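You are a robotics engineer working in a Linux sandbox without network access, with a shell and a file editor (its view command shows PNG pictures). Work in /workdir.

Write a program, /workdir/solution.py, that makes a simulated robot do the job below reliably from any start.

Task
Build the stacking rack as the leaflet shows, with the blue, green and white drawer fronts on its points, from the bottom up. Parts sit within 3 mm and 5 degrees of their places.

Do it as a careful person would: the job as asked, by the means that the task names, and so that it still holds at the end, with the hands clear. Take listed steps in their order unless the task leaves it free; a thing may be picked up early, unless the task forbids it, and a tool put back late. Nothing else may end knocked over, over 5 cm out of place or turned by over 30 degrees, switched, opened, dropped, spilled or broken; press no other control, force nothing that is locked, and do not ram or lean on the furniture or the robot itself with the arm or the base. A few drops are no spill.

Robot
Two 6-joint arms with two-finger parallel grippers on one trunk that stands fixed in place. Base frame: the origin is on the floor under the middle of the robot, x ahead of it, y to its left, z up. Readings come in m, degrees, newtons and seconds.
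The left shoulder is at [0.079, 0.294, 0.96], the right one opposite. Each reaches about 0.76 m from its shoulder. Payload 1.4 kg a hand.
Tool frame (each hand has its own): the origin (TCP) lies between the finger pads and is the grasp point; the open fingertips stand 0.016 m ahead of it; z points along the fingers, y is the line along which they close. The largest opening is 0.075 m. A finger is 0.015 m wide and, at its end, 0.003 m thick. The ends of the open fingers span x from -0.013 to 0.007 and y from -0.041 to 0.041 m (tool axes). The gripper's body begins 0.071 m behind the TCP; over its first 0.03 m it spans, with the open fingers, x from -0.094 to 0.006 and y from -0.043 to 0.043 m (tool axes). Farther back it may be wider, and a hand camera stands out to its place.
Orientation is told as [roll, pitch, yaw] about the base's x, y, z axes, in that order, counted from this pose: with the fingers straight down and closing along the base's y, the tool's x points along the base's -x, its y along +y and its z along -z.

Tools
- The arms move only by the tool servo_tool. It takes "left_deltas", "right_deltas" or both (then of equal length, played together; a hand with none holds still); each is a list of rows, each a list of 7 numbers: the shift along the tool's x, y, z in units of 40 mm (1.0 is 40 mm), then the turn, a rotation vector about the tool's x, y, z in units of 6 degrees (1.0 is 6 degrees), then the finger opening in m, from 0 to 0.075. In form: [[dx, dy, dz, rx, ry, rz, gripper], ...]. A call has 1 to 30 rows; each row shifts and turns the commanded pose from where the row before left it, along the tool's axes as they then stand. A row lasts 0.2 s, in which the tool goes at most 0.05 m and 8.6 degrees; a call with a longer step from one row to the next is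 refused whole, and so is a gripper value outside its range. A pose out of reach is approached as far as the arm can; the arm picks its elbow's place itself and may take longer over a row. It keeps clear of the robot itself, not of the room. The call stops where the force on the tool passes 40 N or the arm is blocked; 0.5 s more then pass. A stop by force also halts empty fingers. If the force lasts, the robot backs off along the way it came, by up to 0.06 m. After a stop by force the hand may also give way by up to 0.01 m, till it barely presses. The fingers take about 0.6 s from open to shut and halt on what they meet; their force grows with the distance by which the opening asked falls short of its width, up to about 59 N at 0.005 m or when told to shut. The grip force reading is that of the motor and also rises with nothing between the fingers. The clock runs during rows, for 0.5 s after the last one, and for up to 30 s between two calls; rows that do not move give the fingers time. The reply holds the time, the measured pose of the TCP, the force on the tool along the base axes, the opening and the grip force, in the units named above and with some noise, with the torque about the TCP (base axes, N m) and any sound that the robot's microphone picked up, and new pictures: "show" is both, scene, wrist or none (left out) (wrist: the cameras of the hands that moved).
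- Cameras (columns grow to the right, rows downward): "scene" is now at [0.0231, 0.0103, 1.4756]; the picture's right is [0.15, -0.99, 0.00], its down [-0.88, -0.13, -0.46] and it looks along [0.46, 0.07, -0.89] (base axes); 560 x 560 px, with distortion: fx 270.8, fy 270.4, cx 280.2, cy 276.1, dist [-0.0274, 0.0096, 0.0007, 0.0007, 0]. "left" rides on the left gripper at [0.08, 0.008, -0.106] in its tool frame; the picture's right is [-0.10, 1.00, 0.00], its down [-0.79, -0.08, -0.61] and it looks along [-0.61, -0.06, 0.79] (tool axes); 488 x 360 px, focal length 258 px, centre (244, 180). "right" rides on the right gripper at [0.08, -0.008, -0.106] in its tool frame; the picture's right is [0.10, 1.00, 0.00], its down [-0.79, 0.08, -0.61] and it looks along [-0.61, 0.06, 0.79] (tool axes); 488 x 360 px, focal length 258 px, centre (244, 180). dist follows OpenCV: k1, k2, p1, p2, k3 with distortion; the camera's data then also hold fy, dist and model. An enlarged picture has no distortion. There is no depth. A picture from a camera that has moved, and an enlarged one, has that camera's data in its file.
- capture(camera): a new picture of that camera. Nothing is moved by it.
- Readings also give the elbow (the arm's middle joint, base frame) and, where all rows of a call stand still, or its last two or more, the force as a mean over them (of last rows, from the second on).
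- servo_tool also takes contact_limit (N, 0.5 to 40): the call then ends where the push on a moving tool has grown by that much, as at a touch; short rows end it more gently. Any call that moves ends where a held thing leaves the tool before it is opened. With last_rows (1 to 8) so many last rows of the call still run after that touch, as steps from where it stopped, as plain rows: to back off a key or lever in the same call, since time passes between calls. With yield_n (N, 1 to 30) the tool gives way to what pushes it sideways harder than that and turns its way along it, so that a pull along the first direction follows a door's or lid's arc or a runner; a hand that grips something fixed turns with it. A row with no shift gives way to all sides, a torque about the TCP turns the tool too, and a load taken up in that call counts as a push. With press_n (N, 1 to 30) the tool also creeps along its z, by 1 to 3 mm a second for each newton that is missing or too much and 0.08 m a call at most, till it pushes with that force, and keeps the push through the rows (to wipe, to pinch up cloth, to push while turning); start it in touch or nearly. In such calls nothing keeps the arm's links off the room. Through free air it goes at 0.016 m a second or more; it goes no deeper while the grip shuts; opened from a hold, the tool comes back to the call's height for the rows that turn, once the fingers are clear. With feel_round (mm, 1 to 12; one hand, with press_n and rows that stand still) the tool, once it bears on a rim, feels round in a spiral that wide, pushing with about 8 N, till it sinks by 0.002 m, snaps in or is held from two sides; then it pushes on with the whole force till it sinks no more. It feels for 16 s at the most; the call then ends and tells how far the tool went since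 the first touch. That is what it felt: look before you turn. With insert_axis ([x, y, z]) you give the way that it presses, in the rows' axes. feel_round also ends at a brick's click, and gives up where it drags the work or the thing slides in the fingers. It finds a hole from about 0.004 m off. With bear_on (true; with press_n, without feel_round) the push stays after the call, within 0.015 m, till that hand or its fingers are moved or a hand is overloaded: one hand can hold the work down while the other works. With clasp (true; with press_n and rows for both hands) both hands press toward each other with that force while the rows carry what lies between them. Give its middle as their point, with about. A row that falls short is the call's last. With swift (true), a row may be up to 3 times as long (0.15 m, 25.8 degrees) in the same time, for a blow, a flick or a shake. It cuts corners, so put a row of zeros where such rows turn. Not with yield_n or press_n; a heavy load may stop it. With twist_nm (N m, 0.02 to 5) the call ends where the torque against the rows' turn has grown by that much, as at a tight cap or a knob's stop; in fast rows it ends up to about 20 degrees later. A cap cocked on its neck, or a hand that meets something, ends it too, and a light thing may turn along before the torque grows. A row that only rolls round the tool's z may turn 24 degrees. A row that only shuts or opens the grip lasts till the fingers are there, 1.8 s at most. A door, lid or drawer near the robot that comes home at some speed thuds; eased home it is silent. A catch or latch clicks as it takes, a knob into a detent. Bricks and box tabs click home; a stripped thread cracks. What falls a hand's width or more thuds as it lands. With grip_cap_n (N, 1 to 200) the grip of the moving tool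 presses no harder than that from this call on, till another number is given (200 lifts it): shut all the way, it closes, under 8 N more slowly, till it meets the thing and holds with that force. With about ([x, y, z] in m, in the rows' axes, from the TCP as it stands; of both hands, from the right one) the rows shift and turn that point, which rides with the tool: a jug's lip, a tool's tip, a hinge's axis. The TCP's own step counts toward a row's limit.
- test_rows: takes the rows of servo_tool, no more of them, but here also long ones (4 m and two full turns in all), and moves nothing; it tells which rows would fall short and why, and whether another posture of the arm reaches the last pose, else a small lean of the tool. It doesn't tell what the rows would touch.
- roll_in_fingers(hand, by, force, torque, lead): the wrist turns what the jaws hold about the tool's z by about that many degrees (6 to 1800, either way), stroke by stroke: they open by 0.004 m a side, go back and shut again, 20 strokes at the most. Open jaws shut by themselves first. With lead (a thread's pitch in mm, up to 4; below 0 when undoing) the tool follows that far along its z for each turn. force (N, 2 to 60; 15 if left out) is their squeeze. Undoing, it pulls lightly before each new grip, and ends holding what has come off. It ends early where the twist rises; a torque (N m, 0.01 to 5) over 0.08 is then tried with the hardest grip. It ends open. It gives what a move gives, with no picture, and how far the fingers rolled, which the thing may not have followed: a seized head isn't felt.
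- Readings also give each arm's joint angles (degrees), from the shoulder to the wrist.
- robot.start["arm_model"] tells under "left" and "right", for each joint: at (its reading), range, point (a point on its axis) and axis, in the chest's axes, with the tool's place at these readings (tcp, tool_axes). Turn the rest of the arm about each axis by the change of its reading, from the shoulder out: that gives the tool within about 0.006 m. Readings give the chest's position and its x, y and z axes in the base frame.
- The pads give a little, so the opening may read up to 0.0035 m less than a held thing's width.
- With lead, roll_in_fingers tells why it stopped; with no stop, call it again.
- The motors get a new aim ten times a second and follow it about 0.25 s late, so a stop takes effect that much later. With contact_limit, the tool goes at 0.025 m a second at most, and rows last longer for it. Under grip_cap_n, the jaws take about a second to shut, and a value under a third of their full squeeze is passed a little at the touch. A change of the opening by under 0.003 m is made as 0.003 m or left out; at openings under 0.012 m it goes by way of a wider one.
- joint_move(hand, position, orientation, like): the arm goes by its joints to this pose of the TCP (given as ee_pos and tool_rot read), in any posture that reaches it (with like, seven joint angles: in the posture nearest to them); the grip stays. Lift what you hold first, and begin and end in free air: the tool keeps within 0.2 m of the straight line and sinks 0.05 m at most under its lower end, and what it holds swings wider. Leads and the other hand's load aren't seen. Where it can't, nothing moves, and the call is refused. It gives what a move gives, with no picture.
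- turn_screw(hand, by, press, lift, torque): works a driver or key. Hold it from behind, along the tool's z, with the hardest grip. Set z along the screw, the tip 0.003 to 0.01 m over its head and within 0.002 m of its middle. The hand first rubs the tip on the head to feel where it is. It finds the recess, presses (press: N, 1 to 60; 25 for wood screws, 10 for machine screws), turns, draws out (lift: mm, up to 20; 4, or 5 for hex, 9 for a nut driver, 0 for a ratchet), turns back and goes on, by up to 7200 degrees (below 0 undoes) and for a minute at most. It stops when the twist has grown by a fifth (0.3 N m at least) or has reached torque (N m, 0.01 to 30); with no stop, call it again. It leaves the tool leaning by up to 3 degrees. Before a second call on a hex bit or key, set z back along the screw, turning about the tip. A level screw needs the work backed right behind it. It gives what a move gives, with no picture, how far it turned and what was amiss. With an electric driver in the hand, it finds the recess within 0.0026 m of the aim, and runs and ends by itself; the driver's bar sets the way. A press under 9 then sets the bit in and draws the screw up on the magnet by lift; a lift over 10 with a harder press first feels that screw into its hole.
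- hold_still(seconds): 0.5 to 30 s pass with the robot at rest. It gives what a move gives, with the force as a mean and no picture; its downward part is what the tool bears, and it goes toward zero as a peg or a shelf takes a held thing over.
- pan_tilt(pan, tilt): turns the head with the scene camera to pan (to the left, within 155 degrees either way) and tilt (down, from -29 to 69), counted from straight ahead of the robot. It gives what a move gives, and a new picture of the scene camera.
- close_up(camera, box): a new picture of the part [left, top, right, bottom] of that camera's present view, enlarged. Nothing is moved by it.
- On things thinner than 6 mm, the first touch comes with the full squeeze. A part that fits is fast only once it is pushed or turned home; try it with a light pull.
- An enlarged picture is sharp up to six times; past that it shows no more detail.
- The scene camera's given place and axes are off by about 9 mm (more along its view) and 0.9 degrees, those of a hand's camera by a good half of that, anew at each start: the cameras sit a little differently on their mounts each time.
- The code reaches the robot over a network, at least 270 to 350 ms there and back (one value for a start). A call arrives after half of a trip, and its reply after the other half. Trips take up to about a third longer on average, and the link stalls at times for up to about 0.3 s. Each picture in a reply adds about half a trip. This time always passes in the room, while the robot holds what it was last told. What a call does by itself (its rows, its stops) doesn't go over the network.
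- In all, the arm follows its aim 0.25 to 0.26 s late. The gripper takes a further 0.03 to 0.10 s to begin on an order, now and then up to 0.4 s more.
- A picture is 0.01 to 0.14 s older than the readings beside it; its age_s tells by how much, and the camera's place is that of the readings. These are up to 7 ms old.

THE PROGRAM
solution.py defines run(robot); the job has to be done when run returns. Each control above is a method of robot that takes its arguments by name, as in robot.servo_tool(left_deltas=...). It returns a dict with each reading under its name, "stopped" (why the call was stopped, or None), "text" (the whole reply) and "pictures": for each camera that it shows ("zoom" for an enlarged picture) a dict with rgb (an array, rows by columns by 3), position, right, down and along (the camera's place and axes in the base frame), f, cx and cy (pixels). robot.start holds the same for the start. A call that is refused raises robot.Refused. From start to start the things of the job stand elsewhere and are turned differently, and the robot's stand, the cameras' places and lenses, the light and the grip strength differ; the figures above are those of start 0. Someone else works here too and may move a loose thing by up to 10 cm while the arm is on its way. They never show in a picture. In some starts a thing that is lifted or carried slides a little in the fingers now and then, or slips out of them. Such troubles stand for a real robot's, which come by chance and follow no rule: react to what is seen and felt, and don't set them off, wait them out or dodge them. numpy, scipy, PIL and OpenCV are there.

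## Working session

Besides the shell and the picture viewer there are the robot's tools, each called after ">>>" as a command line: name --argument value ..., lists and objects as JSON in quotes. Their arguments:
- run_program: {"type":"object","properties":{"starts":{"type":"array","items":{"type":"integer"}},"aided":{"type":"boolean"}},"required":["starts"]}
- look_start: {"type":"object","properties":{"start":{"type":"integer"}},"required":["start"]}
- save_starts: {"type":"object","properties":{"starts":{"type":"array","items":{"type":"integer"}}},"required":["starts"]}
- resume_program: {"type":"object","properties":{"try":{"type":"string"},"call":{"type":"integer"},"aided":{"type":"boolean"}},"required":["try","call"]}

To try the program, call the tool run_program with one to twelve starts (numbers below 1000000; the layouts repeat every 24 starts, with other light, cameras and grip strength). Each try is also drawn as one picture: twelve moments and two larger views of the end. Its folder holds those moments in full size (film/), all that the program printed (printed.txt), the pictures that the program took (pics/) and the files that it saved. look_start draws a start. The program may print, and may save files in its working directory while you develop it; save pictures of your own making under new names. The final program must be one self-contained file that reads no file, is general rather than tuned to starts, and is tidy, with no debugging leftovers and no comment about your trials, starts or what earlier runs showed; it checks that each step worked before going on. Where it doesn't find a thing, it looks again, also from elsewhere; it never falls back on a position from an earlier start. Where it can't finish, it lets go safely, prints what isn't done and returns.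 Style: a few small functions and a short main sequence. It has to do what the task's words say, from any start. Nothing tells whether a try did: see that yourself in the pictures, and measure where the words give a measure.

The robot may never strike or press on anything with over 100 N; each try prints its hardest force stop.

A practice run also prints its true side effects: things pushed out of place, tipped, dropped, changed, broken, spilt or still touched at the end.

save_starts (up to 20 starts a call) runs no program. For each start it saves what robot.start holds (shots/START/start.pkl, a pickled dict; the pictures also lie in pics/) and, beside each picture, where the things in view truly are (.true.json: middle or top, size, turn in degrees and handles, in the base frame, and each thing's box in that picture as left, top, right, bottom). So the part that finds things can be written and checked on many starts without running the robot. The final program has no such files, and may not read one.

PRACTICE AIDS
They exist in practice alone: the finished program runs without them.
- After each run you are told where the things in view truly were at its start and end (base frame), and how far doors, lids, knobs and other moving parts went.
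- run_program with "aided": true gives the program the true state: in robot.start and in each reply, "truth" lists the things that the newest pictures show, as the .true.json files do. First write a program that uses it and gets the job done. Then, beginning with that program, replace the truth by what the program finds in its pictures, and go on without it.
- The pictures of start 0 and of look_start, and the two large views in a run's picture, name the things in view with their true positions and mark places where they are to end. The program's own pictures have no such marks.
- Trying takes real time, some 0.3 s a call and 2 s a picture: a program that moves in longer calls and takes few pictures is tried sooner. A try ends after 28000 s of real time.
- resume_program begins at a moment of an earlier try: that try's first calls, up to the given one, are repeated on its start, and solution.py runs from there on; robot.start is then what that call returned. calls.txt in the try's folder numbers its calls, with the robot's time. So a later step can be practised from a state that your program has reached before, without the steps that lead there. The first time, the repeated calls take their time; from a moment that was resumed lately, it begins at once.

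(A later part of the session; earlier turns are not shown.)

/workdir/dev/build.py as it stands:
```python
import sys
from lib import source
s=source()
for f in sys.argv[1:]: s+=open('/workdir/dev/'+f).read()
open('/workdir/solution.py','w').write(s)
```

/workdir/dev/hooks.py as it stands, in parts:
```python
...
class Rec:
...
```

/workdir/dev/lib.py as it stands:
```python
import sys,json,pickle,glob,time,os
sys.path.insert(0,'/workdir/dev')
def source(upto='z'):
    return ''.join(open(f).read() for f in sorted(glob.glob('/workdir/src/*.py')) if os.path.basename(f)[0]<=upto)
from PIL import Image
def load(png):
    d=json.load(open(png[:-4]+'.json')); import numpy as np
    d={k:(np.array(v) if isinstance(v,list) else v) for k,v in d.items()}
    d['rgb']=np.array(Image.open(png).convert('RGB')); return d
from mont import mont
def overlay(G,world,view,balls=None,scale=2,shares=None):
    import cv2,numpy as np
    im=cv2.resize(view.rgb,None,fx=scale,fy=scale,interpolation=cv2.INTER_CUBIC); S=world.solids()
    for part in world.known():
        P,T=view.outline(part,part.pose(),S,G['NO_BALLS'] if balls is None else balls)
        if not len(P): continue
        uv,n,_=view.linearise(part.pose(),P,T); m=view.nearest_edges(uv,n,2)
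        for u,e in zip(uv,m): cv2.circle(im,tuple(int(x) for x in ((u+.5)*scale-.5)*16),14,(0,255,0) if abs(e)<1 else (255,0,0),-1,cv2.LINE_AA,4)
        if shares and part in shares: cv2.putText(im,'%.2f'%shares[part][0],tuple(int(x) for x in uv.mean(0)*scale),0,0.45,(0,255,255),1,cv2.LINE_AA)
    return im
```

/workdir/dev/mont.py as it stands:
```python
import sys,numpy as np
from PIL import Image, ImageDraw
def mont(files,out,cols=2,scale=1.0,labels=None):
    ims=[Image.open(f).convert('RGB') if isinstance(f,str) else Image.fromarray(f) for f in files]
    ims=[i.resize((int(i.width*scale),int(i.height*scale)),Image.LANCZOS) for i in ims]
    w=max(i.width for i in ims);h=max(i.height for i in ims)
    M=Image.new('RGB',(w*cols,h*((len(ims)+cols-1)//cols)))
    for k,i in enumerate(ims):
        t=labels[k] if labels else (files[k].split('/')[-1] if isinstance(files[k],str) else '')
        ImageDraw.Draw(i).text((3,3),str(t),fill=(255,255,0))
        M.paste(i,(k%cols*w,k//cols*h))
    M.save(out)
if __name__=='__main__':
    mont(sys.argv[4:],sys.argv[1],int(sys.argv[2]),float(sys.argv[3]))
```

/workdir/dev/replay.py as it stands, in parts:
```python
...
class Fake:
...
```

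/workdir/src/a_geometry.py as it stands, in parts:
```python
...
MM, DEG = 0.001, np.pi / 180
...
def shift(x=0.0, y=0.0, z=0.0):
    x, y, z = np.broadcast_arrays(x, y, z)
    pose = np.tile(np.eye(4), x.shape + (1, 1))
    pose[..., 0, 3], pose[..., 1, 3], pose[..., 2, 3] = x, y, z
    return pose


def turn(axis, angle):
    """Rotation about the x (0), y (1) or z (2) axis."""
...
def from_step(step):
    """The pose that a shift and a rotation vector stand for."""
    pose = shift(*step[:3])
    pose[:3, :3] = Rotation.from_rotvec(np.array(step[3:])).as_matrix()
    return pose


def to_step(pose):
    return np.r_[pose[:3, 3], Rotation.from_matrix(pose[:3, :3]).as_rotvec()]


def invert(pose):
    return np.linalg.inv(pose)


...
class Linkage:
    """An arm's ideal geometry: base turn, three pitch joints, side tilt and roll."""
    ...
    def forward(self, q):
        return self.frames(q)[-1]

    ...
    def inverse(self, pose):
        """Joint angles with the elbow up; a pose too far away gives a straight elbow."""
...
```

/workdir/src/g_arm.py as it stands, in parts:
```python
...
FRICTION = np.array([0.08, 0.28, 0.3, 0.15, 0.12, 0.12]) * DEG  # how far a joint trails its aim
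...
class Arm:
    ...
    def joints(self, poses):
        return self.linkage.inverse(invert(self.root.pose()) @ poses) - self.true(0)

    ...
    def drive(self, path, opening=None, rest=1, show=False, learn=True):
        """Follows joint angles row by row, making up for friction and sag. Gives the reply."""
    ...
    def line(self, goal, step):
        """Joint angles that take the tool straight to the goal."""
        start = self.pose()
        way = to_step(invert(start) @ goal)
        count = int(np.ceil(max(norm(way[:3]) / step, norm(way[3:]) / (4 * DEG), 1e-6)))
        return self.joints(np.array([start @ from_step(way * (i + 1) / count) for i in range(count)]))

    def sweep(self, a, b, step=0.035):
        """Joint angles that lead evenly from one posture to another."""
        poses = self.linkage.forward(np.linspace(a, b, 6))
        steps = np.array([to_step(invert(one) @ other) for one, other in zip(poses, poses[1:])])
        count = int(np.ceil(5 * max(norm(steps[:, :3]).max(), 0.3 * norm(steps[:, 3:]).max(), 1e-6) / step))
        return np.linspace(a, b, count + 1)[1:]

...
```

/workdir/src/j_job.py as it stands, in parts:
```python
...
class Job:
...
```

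```bash
cd /workdir; cut -c1-230 runs/011_start50/dev.log | head -32; cut -c1-200 runs/011_start57/dev.log | tail -8; grep err runs/011_start50/dev.log | tail -42 | cut -c1-48 | paste - - - - - - - | sed 's/\[[0-9]*\] err//g; s/  */ /g'; python3 dev/mont.py v/a.png 2 1 runs/011_start50/map.png runs/011_start57/map.png
```

```text
[9]   see cam0.4mm/0.01 ba0:0.83/369 wh3:0.80/276 bl1:0.81/275 gr2:0.80/274 ra7:0.89/201 ra11:0.88/201 ra8:0.89/199 ra6:0.91/197 ra10:0.91/193 ti4:0.93/190 ti5:0.92/190 ra9:0.91/189 po12:0.79/108 po13:0.84/106 po15:0.86/105 po16:0
[9] survey cpu 4.494404115 missing [] table 0.737790637586798
[10]   see cam9.1mm/2.89 ra8:0.93/169 ra7:0.70/150 ra11:0.65/127 ra6:0.59/105 ba0:0.81/103 ti5:0.94/102 po14:0.77/97 po15:0.76/97 po12:0.63/96 po13:0.76/96 po16:0.73/82 po17:0.79/73 ra10:0.86/67 po19:0.85/41 ti4:0.95/21
[11]   see cam5.9mm/0.44 po15:0.72/104 po17:0.74/100 po18:0.77/100 po16:0.78/83 po14:0.82/48
[12]   see cam10.7mm/0.59 ti5:0.93/154 ba0:0.72/146 ra11:0.81/132 ra7:0.84/85 ra10:0.82/80 ti4:0.72/58
[13]   see cam1.4mm/0.28 ba0:0.72/199 ra11:0.82/191 ra7:0.86/186 ra8:0.90/183 ra6:0.90/157 po18:0.85/102 po14:0.82/94 po13:0.87/52 ti4:0.93/39 ra9:0.49/19
[14]   see cam1.9mm/0.13 ra10:0.83/184 ra7:0.80/146 ra11:0.80/112 po19:0.80/104 po12:0.81/103 po15:0.84/101 po13:0.79/100 po17:0.71/100 ra8:0.93/83 po14:0.82/73 po16:0.81/58 ti5:0.95/57 ba0:0.60/55 ti4:0.94/55 ra6:0.94/45
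[14] right offset [ 0.11  0.46 -0.58 -1.64  1.24 -1.63] sd [0.43 0.33 0.52 0.5  0.25 0.67] table 0.7373295790637139
[16]   see cam6.4mm/2.95 ba0:0.85/361 ra6:0.93/189 ra8:0.83/173 ra10:0.83/127 bl1:0.81/96 po12:0.72/96 po16:0.76/95 ti4:0.93/94 po13:0.72/89 ra7:0.58/79 ti5:0.96/68 po15:0.86/55 ra11:0.66/54 gr2:0.78/43 wh3:0.88/38 po19:0.77/18 ra
[17]   see cam11.5mm/0.87 ra7:0.88/171 ra10:0.87/168 po14:0.75/100 po12:0.78/99 po15:0.82/98 po18:0.80/98 po19:0.71/98 ra8:0.80/93 ra11:0.81/85 po16:0.85/45 po13:0.66/41
[18]   see cam4.5mm/0.80 gr2:0.88/228 ra9:0.88/196 ba0:0.89/188 wh3:0.92/186 bl1:0.86/99
[19]   see cam2.2mm/0.10 ra8:0.87/183 ra6:0.90/170 ra9:0.88/164 ra7:0.87/160 ba0:0.93/106 po14:0.72/99 po18:0.79/98 ra11:0.95/32
[20]   see cam1.2mm/0.05 ba0:0.79/382 ti4:0.94/194 ra10:0.88/181 ra11:0.79/181 ra8:0.91/137 ra7:0.80/113 ti5:0.90/101 po13:0.76/92 po16:0.90/66 ra6:0.85/61 po12:0.91/54 ra9:0.74/46 po17:0.91/46 po15:0.92/19
[20] left offset [ 0.08 -0.02  0.44 -1.   -1.74  1.57] sd [0.34 0.34 0.54 0.48 0.24 0.65] table 0.7363800652932815
[22] err 0 [ 0.6  0.9 -1. ] [0.1 0.4 0.3] way [ 1  1  1 -1  1  1] dq [ 0.08  0.51 -0.62  0.49 -0.05  0.43] sag [-0.02 -0.28  0.38 -0.33 -0.01 -0.01]
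[23] err 1 [-1.  -0.8 -2. ] [ 0.  -0.   0.1] way [-1 -1  1 -1  1 -1] dq [-0.13 -0.19  0.77 -0.63 -0.02  0.  ] sag [ 0.11 -0.1  -0.39  0.3   0.01 -0.02]
[24] err 2 [1.4 0.6 2.5] [-0.2 -0.1 -0.4] way [ 1  1 -1  1  1 -1] dq [ 0.12  0.08 -0.68  0.41 -0.08 -0.35] sag [-0.01 -0.18  0.29 -0.11  0.09  0.33]
[25] err 3 [-1.4  0.4 -2.2] [0.  0.3 0.2] way [-1 -1  1 -1  1  1] dq [-0.03 -0.03  0.54 -0.25 -0.06  0.23] sag [ 0.01 -0.15 -0.25  0.13  0.15  0.1 ]
[26] err 4 [0.  0.2 1.2] [ 0.2 -0.1  0.1] way [ 1  1  1 -1  1 -1] dq [ 0.11 -0.12 -0.08  0.15  0.26  0.23] sag [-0.1  -0.03 -0.17 -0.02 -0.11 -0.13]
[27] err 5 [ 1.  -0.9  1.1] [-0.4 -0.2 -0.1] way [-1  1  1 -1 -1 -1] dq [-0.17 -0.11 -0.05 -0.21 -0.3  -0.26] sag [ 0.07  0.08 -0.11  0.19  0.19  0.13]
[28] err 6 [ 0.2  0.3 -0.6] [0.4 0.1 0.1] way [ 1 -1 -1  1  1  1] dq [ 0.16  0.25 -0.29  0.25  0.4   0.31] sag [-0.09 -0.17  0.17 -0.06 -0.21 -0.18]
[29] err 0 [-0.4  0.   0.3] [ 0.  -0.2 -0.2] way [-1 -1  1 -1 -1 -1] dq [ 0.05 -0.33  0.47 -0.36  0.11 -0.13] sag [-0.14  0.15 -0.29  0.3  -0.32 -0.05]
[30] err 1 [0.  0.7 1. ] [-0.3  0.1 -0.2] way [-1  1 -1  1 -1  1] dq [ 0.   -0.09 -0.07  0.12 -0.28 -0.16] sag [-0.14  0.24 -0.22  0.18 -0.04  0.11]
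[31] err 2 [-0.6 -0.2 -2.1] [-0.   0.3  0. ] way [-1  1  1 -1  1  1] dq [-0.08  0.17  0.18 -0.12 -0.12 -0.02] sag [-0.06  0.07 -0.4   0.3   0.08  0.13]
[32] err 3 [0.6 0.3 1. ] [ 0.1 -0.  -0.2] way [ 1 -1 -1  1  1  1] dq [ 0.12  0.11 -0.42  0.31  0.16 -0.04] sag [-0.19 -0.04  0.02 -0.01 -0.08  0.17]
[33] err 4 [ 0.4  0.4 -0.5] [-0.2 -0.   0.3] way [-1  1  1 -1 -1  1] dq [-0.04 -0.05  0.21 -0.28 -0.23  0.27] sag [-0.14  0.01 -0.19  0.26  0.15 -0.1 ]
[34] err 5 [-1.3 -0.  -0.6] [ 0.3  0.1 -0.2] way [ 1  1  1 -1  1 -1] dq [ 0.07 -0.01  0.14  0.14  0.27 -0.06] sag [-0.21  0.02 -0.33  0.13 -0.12 -0.04]
[35] err 6 [ 0.7 -2.4  0.8] [ 0.  -0.   0.1] way [-1 -1 -1  1 -1  1] dq [-0.29  0.23 -0.54  0.25 -0.06 -0.16] sag [ 0.08 -0.2   0.22 -0.12 -0.06  0.12]
[36] err 0 [-0.3  1.9  1.3] [-0.2 -0.2  0. ] way [ 1  1  1 -1 -1  1] dq [ 0.18 -0.51  0.54 -0.32 -0.09  0.18] sag [-0.1   0.31 -0.33  0.2   0.02 -0.07]
[37] err 1 [ 1.1 -0.7  1.1] [-0.1 -0.  -0.1] way [-1  1 -1  1  1 -1] dq [-0.07  0.21 -0.59  0.31 -0.05 -0.13] sag [-0.03  0.1   0.26 -0.11  0.08  0.07]
[38] err 2 [-0.8  0.7 -1.8] [ 0.1  0.4 -0.3] way [ 1 -1  1 -1  1  1] dq [ 0.07  0.32 -0.13  0.28 -0.03 -0.15] sag [-0.1  -0.22  0.4  -0.4   0.11  0.22]
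[39] err 3 [-0.5 -0.2 -0.8] [ 0.2 -0.   0.1] way [-1 -1  1 -1  1  1] dq [ 0.02 -0.07  0.29 -0.19  0.21  0.16] sag [-0.12 -0.15  0.11 -0.2  -0.1   0.06]
[12]   see cam4.9mm/0.37 ba0:0.74/285 ti4:0.94/154 ti5:0.93/149 wh3:0.83/66 ra11:0.82/64 ra10:0.86/52 ra9:0.90/27 bl1:0.82/22 gr2:0.61/14
[13]   see cam2.7mm/0.37 ba0:0.80/275 ra7:0.91/179 ra6:0.87/138 ra8:0.84/104 po19:0.81/102 po13:0.86/55 po14:0.84/53 gr2:0.97/25
[14]   see cam1.9mm/0.18 ra10:0.85/190 ra11:0.82/190 ba0:0.73/181 ra9:0.81/151 ti4:0.95/102 po13:0.81/101 po15:0.77/98 po16:0.82/91 ra6:0.74/86 po18:0.77/86 po12:0.65/64 ti5:0.90/43 po19:0.79/32 ra8:0
[14] right offset [ 0.2  -0.37  0.55 -2.06 -0.57  0.34] sd [0.45 0.32 0.51 0.51 0.24 0.66] table 0.7393201497150339
[16]   see cam12.3mm/3.27 ba0:0.75/273 ra10:0.94/168 ra8:0.49/158 gr2:0.85/143 bl1:0.90/136 ra11:0.92/127 ti5:0.85/117 ra6:0.63/116 ra9:0.91/96 ti4:0.96/94 po12:0.72/94 po17:0.75/86 po16:0.91/60 wh3:1
[17]   see cam13.1mm/0.62 ra11:0.93/168 ra10:0.89/127 ra6:0.91/101 po12:0.81/99 po13:0.63/99 po18:0.81/98 po16:0.87/96 po19:0.86/93 po14:0.24/84 ra9:0.83/78 ba0:0.95/71
[18]   see cam5.7mm/0.92 gr2:0.93/218 bl1:0.94/139 ba0:0.96/99 wh3:0.95/91 ra8:0.94/45
[19]   see cam3.2mm/0.28 ba0:0.94/209 ra8:0.90/145 ra6:0.91/144 po13:0.76/103 po19:0.89/85 po14:0.88/65 ra9:0.89/49 ra7:0.80/34
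 0 [-0.3 1.9 1.3] [-0.2 -0.2 0. ] way	 1 [ 1.1 -0.7 1.1] [-0.1 -0. -0.1] way	 2 [-0.8 0.7 -1.8] [ 0.1 0.4 -0.3] way	 3 [-0.5 -0.2 -0.8] [ 0.2 -0. 0.1] way	 4 [ 0.2 -0. 1. ] [-0.2 0.1 0.2] way	 5 [-0.1 0.3 -1.1] [ 0.3 -0.1 -0.3] way	 6 [ 0.5 -1. 1.3] [ 0. -0.3 0.2] way
 0 [-0.7 0.9 0.2] [-0.3 0.3 0.2] way	 1 [1. 0.1 0.4] [-0. -0.2 -0.3] way [ 	 2 [-1.4 0.8 -2.3] [ 0.1 0.3 -0.1] way	 3 [ 1. -0.7 1.8] [-0.1 -0.1 0.3] way	 4 [-1. 0.2 -1.6] [0.1 0.4 0. ] way [ 	 5 [ 0.6 -0.4 0.3] [ 0.1 -0.3 -0.3] way	 6 [ 0.7 -0.8 -0.4] [ 0.2 -0.1 0. ] way
 0 [-2.2 2.5 -3.3] [-0.2 0.5 -0.1] way	 1 [-0. 0.2 -0.6] [-0. 0.2 0.1] way	 2 [ 0.5 -0.2 -0.1] [-0. -0.1 0.2] way	 3 [1.5 0.5 2.9] [ 0.2 -0.5 -0. ] way [ 	 4 [-2. 0.9 -2.8] [-0.2 0.2 -0. ] way	 5 [-0.2 -2.4 -0.5] [0.4 0.2 0.2] way [-	 6 [1.4 0.6 2.3] [-0.2 -0.4 -0.2] way [ 
 0 [-0.7 0.7 -1.1] [-0.2 0.3 -0.2] way	 1 [-0.8 -1.9 0.2] [0.1 0.3 0.2] way [-	 2 [ 1.1 1.4 -0.7] [-0.3 -0.3 -0. ] way	 3 [ 0.8 -1.9 2.2] [ 0.3 -0.1 -0.2] way	 4 [-2.1 3.1 -6.2] [-0.6 0.6 0.1] way	 5 [-0.7 -1.2 -0.7] [ 0.3 -0.2 0.1] way	 6 [-0.3 0.4 -0.8] [0. 0.1 0.1] way [ 
 0 [2.5 0.3 7.6] [ 0. -0.3 -0. ] way [-	 1 [-1.8 0. -4.1] [-0. 0.1 0.1] way	 2 [1.1 0.2 1.7] [ 0. -0.4 -0.3] way [ 	 3 [ 0.7 -1.2 2.4] [ 0.3 -0.1 -0. ] way	 4 [-0.8 0.8 -3.4] [-0.2 0.2 0.1] way	 5 [ 0.5 -1.2 2.6] [-0. -0.1 0.1] way	 6 [ 0. 0.6 -2.1] [ 0. -0.1 -0. ] way
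 0 [-1.1 0.1 2.1] [ 0. 0.1 -0.2] way	 1 [-0.3 -0.8 -0.6] [ 0. -0. 0.2] way	 2 [0.5 0.1 0.8] [-0.2 -0.2 -0.2] way [ 	 3 [0.3 0.3 0.5] [ 0.1 -0. 0.2] way [ 	 4 [ 0.1 -0.7 0.7] [ 0.1 0. -0.3] way	 5 [-0.5 -0.1 -0.4] [-0.2 0.2 0.1] way	 6 [2.9 0.1 1.3] [ 0.4 -0.4 0.1] way [ 
```

View /workdir/v/a.png

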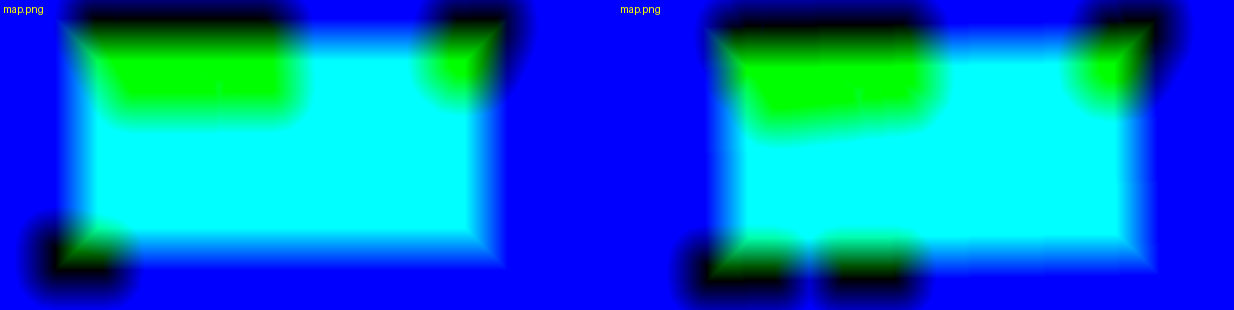

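```bash
cd /workdir; cat > dev/plot.py <<'E'
import numpy as np, cv2
def scatter(series,xr,yr,title='',size=420,grid=0.2,lines=False):
    im=np.full((size,size,3),255,np.uint8)
    f=lambda x,y:(int((x-xr[0])/(xr[1]-xr[0])*size),int(size-(y-yr[0])/(yr[1]-yr[0])*size))
    gx,gy=(grid,grid) if np.isscalar(grid) else grid
    for x in np.arange(np.ceil(xr[0]/gx),xr[1]/gx)*gx: cv2.line(im,f(x,yr[0]),f(x,yr[1]),(120,)*3 if abs(x)<1e-9 else (225,)*3)
    for y in np.arange(np.ceil(yr[0]/gy),yr[1]/gy)*gy: cv2.line(im,f(xr[0],y),f(xr[1],y),(120,)*3 if abs(y)<1e-9 else (225,)*3)
    for (xs,ys),c in zip(series,[(220,0,0),(0,0,220),(0,150,0),(200,120,0),(150,0,150),(0,150,150)]*3):
        P=[f(np.clip(x,*xr),np.clip(y,*yr)) for x,y in zip(xs,ys)]
        for p in P: cv2.circle(im,p,2,c,-1)
        if lines: cv2.polylines(im,[np.array(P)],False,c)
    cv2.putText(im,title,(5,30),0,0.5,(0,0,0));return im
E
cat > dev/jt.py <<'E'
from replay import *
from plot import scatter
exec(source('a'))
def series(run,side='left'):
    F=Fake(glob.glob('/workdir/runs/'+run)[0]);st=F.calls[0][2];K=Linkage(st['arm_model'][side],np.array(st['chest position']))
    def rd(r):
        t=shift(*r[side+'_ee_pos']);t[:3,:3]=Rotation.from_euler('xyz',r[side+'_tool_rot'],degrees=True).as_matrix();return t@turn(1,np.pi)
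    aim=rd(st);q=K.inverse(aim);out=[]
    for n,(name,k,r) in enumerate(F.calls):
        if side+'_deltas' in k:
            a0=K.inverse(aim)
            for w in k[side+'_deltas']: aim=aim@from_step(np.r_[np.array(w[:3])*.04,np.array(w[3:6])*6*DEG])
            q1=K.inverse(rd(r));out.append((n,a0/DEG,K.inverse(aim)/DEG,q/DEG,q1/DEG));q=q1
    return [np.array(x) for x in zip(*out)]
if __name__=='__main__':
    n,a0,a1,q0,q1=series(sys.argv[1]);m=n>21
    mont([scatter([((a1-q0)[m&s,j],(a1-q1)[m&s,j]) for s in (n<51,n>=51)],(-1.6,1.6),(-.8,.8),'j%d after-lag vs before-lag'%j,520) for j in range(6)],'../v/a.png',3)
E
cd dev; python3 jt.py 011_start50
```

```text
(no output)
```

View /workdir/v/a.png

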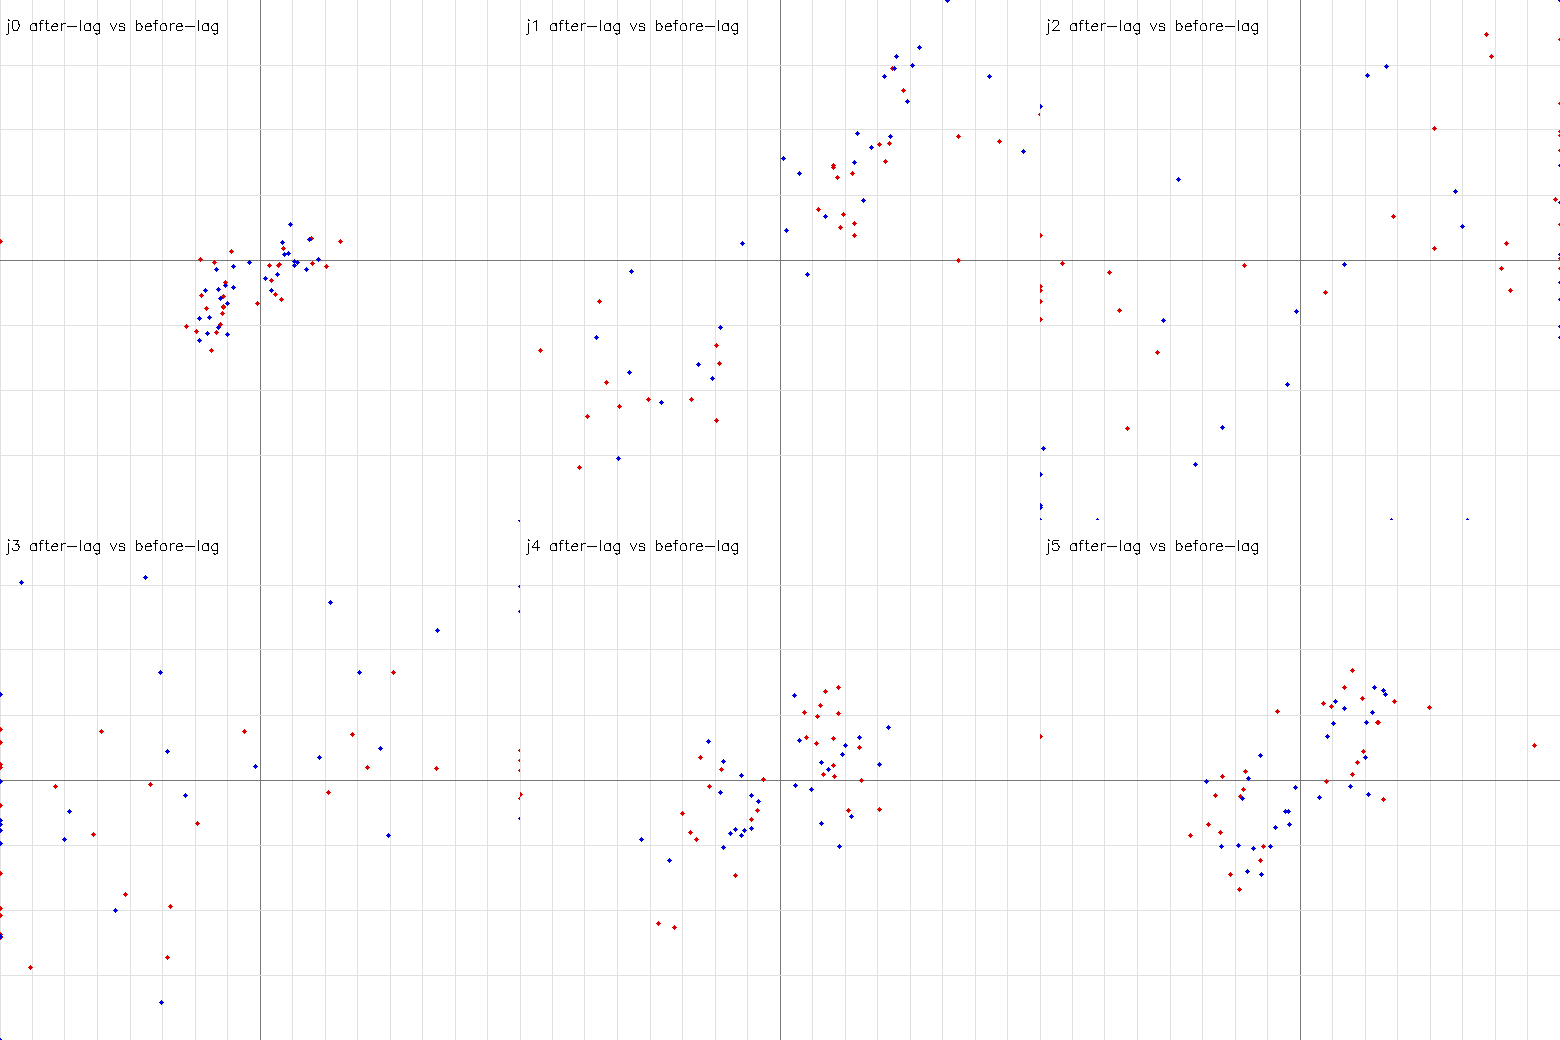

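```bash
cd /workdir; cat > dev/x2.py <<'E'
def run(robot):
    robot=Rec(robot); job=Job(robot); arm=job.arms[0]; FRICTION[:]=0
    goal=shift(0.06,0.3,0.74+0.2)@turn(2,-0.2)@shift(0.5)@turn(1,np.pi-25*DEG)@turn(0,8*DEG)@turn(2,15*DEG)
    q=arm.joints(goal); arm.drive(arm.sweep(arm.q,q),learn=False)
    for i in range(4): arm.drive([q],learn=False)
    s=np.array([1,1,1,-1,1,1])*DEG
    for a in np.r_[np.arange(1,16),np.arange(14,-16,-1),np.arange(-14,1)]*0.1: arm.drive([q+a*s],learn=False,rest=0)
    rng=np.random.default_rng(0); last=q
    for i in range(20):
        g=q+rng.normal(0,1,6)*DEG; arm.drive(np.linspace(last,g,9)[1:],learn=False,rest=1); last=g
    for i in range(20):
        g=q+rng.normal(0,1,6)*DEG; arm.drive([g+a*s for a in (1,-0.85,0.7,-0.55,0.42,-0.3,0.2,-0.1,0)],learn=False,rest=1)
    for i in range(20):
        g=q+rng.normal(0,1,6)*DEG; arm.drive([g-3*s,g-3*s,g-2*s,g-s,g],learn=False,rest=1)
E
cd dev; python3 build.py hooks.py x2.py
```

```text
(no output)
```

>>> run_program --starts '[50]' --aided true

```text
start 50: the program ran to its end; ended at 219 s after 125 calls; force stops 0; side effects: none; picture: runs/012_start50/film.png
truly, at the start (base frame, m): rack base middle [0.51, 0.265, 0.764], turned -91.0 degrees; pointed rail middle [0.337, -0.011, 0.751], turned -1.0 degrees; pointed rail middle [0.441, 0.049, 0.751], turned 12.0 degrees; blue slab front middle [0.473, 0.554, 0.761], turned -89.0 degrees; rack post middle [0.451, -0.068, 0.785], turned -108.0 degrees; rack post middle [0.376, -0.139, 0.785], turned -107.0 degrees; rack post middle [0.46, -0.132, 0.785], turned -86.0 degrees; rack post middle [0.602, -0.062, 0.785], turned -119.0 degrees; pointed rail middle [0.702, 0.044, 0.751], turned -6.0 degrees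; pointed rail middle [0.503, 0.033, 0.751], turned 2.0 degrees; green slab front middle [0.624, 0.575, 0.761], turned -86.0 degrees; rack post middle [0.297, -0.127, 0.785], turned -103.0 degrees; rack post middle [0.426, -0.243, 0.785], turned -69.0 degrees; rack post middle [0.626, -0.135, 0.785], turned -101.0 degrees; rack post middle [0.536, -0.209, 0.785], turned -67.0 degrees; pointed rail middle [0.613, 0.054, 0.751], turned -1.0 degrees
truly, at the end (base frame, m): rack base middle [0.51, 0.265, 0.764], turned -91.0 degrees; pointed rail middle [0.337, -0.011, 0.751], turned -1.0 degrees; pointed rail middle [0.441, 0.049, 0.751], turned 12.0 degrees; blue slab front middle [0.473, 0.554, 0.761], turned -89.0 degrees; rack post middle [0.451, -0.068, 0.785], turned -108.0 degrees; rack post middle [0.376, -0.139, 0.785], turned -107.0 degrees; rack post middle [0.46, -0.132, 0.785], turned -86.0 degrees; rack post middle [0.602, -0.062, 0.785], turned -119.0 degrees; pointed rail middle [0.702, 0.044, 0.751], turned -6.0 degrees; pointed rail middle [0.503, 0.033, 0.751], turned 2.0 degrees; green slab front middle [0.624, 0.575, 0.761], turned -86.0 degrees; rack post middle [0.297, -0.127, 0.785], turned -103.0 degrees; rack post middle [0.426, -0.243, 0.785], turned -69.0 degrees; rack post middle [0.626, -0.135, 0.785], turned -101.0 degrees; rack post middle [0.536, -0.209, 0.785], turned -67.0 degrees; pointed rail middle [0.613, 0.054, 0.751], turned -1.0 degrees
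```

```bash
cd /workdir/dev; python3 - <<'E'
from jt import *
np.set_printoptions(precision=2,suppress=True,linewidth=170)
n,a0,a1,q0,q1=series('012_start50');L=a1-q1
print(L[:5])
ims=[scatter([(a1[4:65,j]-a1[0,j],L[4:65,j]),(np.clip(a1-q0,-1.55,1.55)[65:85,j]*0+9,L[65:85,j])],(-1.6,1.6),(-.8,.8),'j%d lag vs aim'%j,400,lines=True) for j in range(6)]
mont(ims,'../v/a.png',3)
d=np.sign(a1-q0)[65:85];big=np.abs(a1-q0)[65:85]>0.7
for j in range(6): print(j,'+',L[65:85,j][big[:,j]&(d[:,j]>0)],'-',L[65:85,j][big[:,j]&(d[:,j]<0)])
print('dither',L[85:105].mean(0),L[85:105].std(0));print('oneway',L[105:].mean(0),L[105:].std(0))
E
```

```text
[[ 0.12  0.02 -0.07  0.01  0.08  0.15]
 [ 0.12  0.02 -0.05 -0.01  0.08  0.15]
 [ 0.11  0.03 -0.05 -0.01  0.08  0.14]
 [ 0.11  0.03 -0.05 -0.01  0.08  0.14]
 [ 0.11  0.03 -0.05 -0.01  0.08  0.14]]
0 + [0.17 0.05 0.26 0.27 0.2  0.08 0.15 0.07] - [-0.01  0.06 -0.13 -0.08 -0.26 -0.16]
1 + [-0.1  -0.04  0.08  0.19  0.29] - [-0.42 -0.45 -0.28 -0.28 -0.75 -0.77 -0.44 -0.58 -0.26 -0.56]
2 + [0.37 0.19 0.39 0.69 0.79 0.22 0.52] - [ 0.66  0.21  0.17  0.6  -0.28]
3 + [-0.15  0.   -0.06 -0.11 -0.46  0.13  0.21 -0.41] - [-0.37 -0.19 -0.65 -0.22 -0.6  -0.14 -0.16 -0.46]
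4 + [0.25 0.45 0.17 0.26 0.28] - [-0.14  0.12 -0.03 -0.12 -0.32]
5 + [ 0.14  0.28  0.18  0.07  0.21 -0.06] - [-0.08 -0.15 -0.15]
dither [ 0.02 -0.16  0.43 -0.28  0.05 -0.13] [0.05 0.18 0.38 0.25 0.07 0.08]
oneway [ 0.17  0.39 -0.04  0.02  0.32  0.17] [0.09 0.28 0.46 0.26 0.14 0.14]
```

View /workdir/v/a.png

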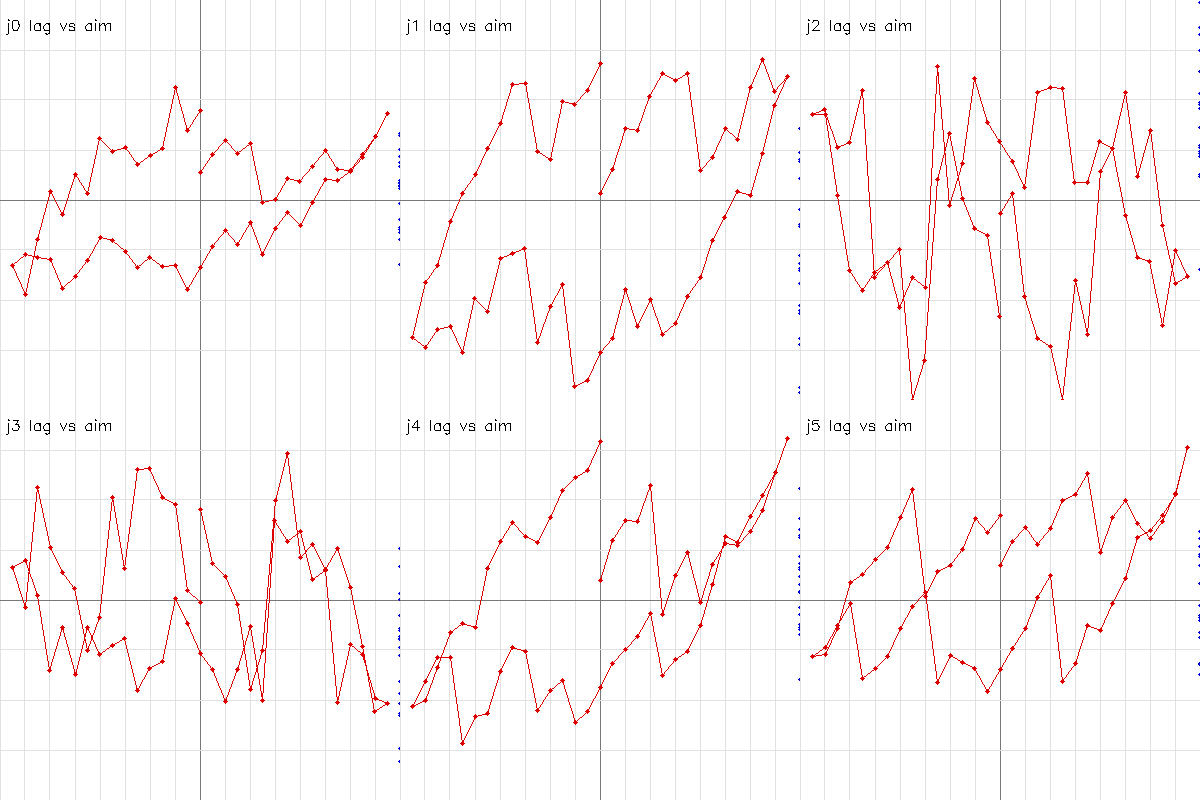

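```bash
cd /workdir/dev; python3 - <<'E'
from jt import *
np.set_printoptions(precision=2,suppress=True,linewidth=170)
n,a0,a1,q0,q1=series('012_start50');F=Fake('/workdir/runs/012_start50');st=F.calls[0][2];K=Linkage(st['arm_model']['left'],np.array(st['chest position']))
J=np.array([F.calls[i][2]['left_joint angles'] for i in n])[:,[0,1,3,4,5,6]]*[-1,1,1,1,-1,-1]+[0,0,0,0,90,0]
A=K.forward(a1*DEG);B=K.forward(q1*DEG)
E=np.array([np.r_[(b-a)[:3,3]/MM,to_step(invert(a)@b)[3:]/DEG] for a,b in zip(A,B)])
t=np.arange(61)
ims=[scatter([(t,a1[4:65,j]-a1[4,j]),(t,J[4:65,j]-a1[4,j]),(t,q1[4:65,j]-a1[4,j])],(0,61),(-2,2),'j%d aim, joint reading, ik'%j,400,(5,.5),lines=True) for j in range(6)]
ims+=[scatter([(t,E[4:65,j]) for j in range(3)],(0,61),(-6,6),'xyz err',400,(5,1),lines=True),scatter([(t,E[4:65,j]) for j in range(3,6)],(0,61),(-1,1),'rot err',400,(5,.2),lines=True)]
mont(ims,'../v/a.png',4)
for nm,s in(('ramp',slice(65,85)),('dither',slice(85,105)),('oneway',slice(105,None))): print(nm,E[s].mean(0),E[s].std(0))
E
```

```text
ramp [ 0.36 -0.18 -0.39 -0.02  0.13  0.02] [0.52 1.09 2.03 0.17 0.25 0.18]
dither [ 0.51 -0.01  0.73 -0.04  0.02  0.15] [0.66 0.35 1.33 0.07 0.13 0.1 ]
oneway [-0.11 -0.66  3.01 -0.33 -0.26  0.03] [0.79 0.76 0.77 0.13 0.12 0.13]
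```

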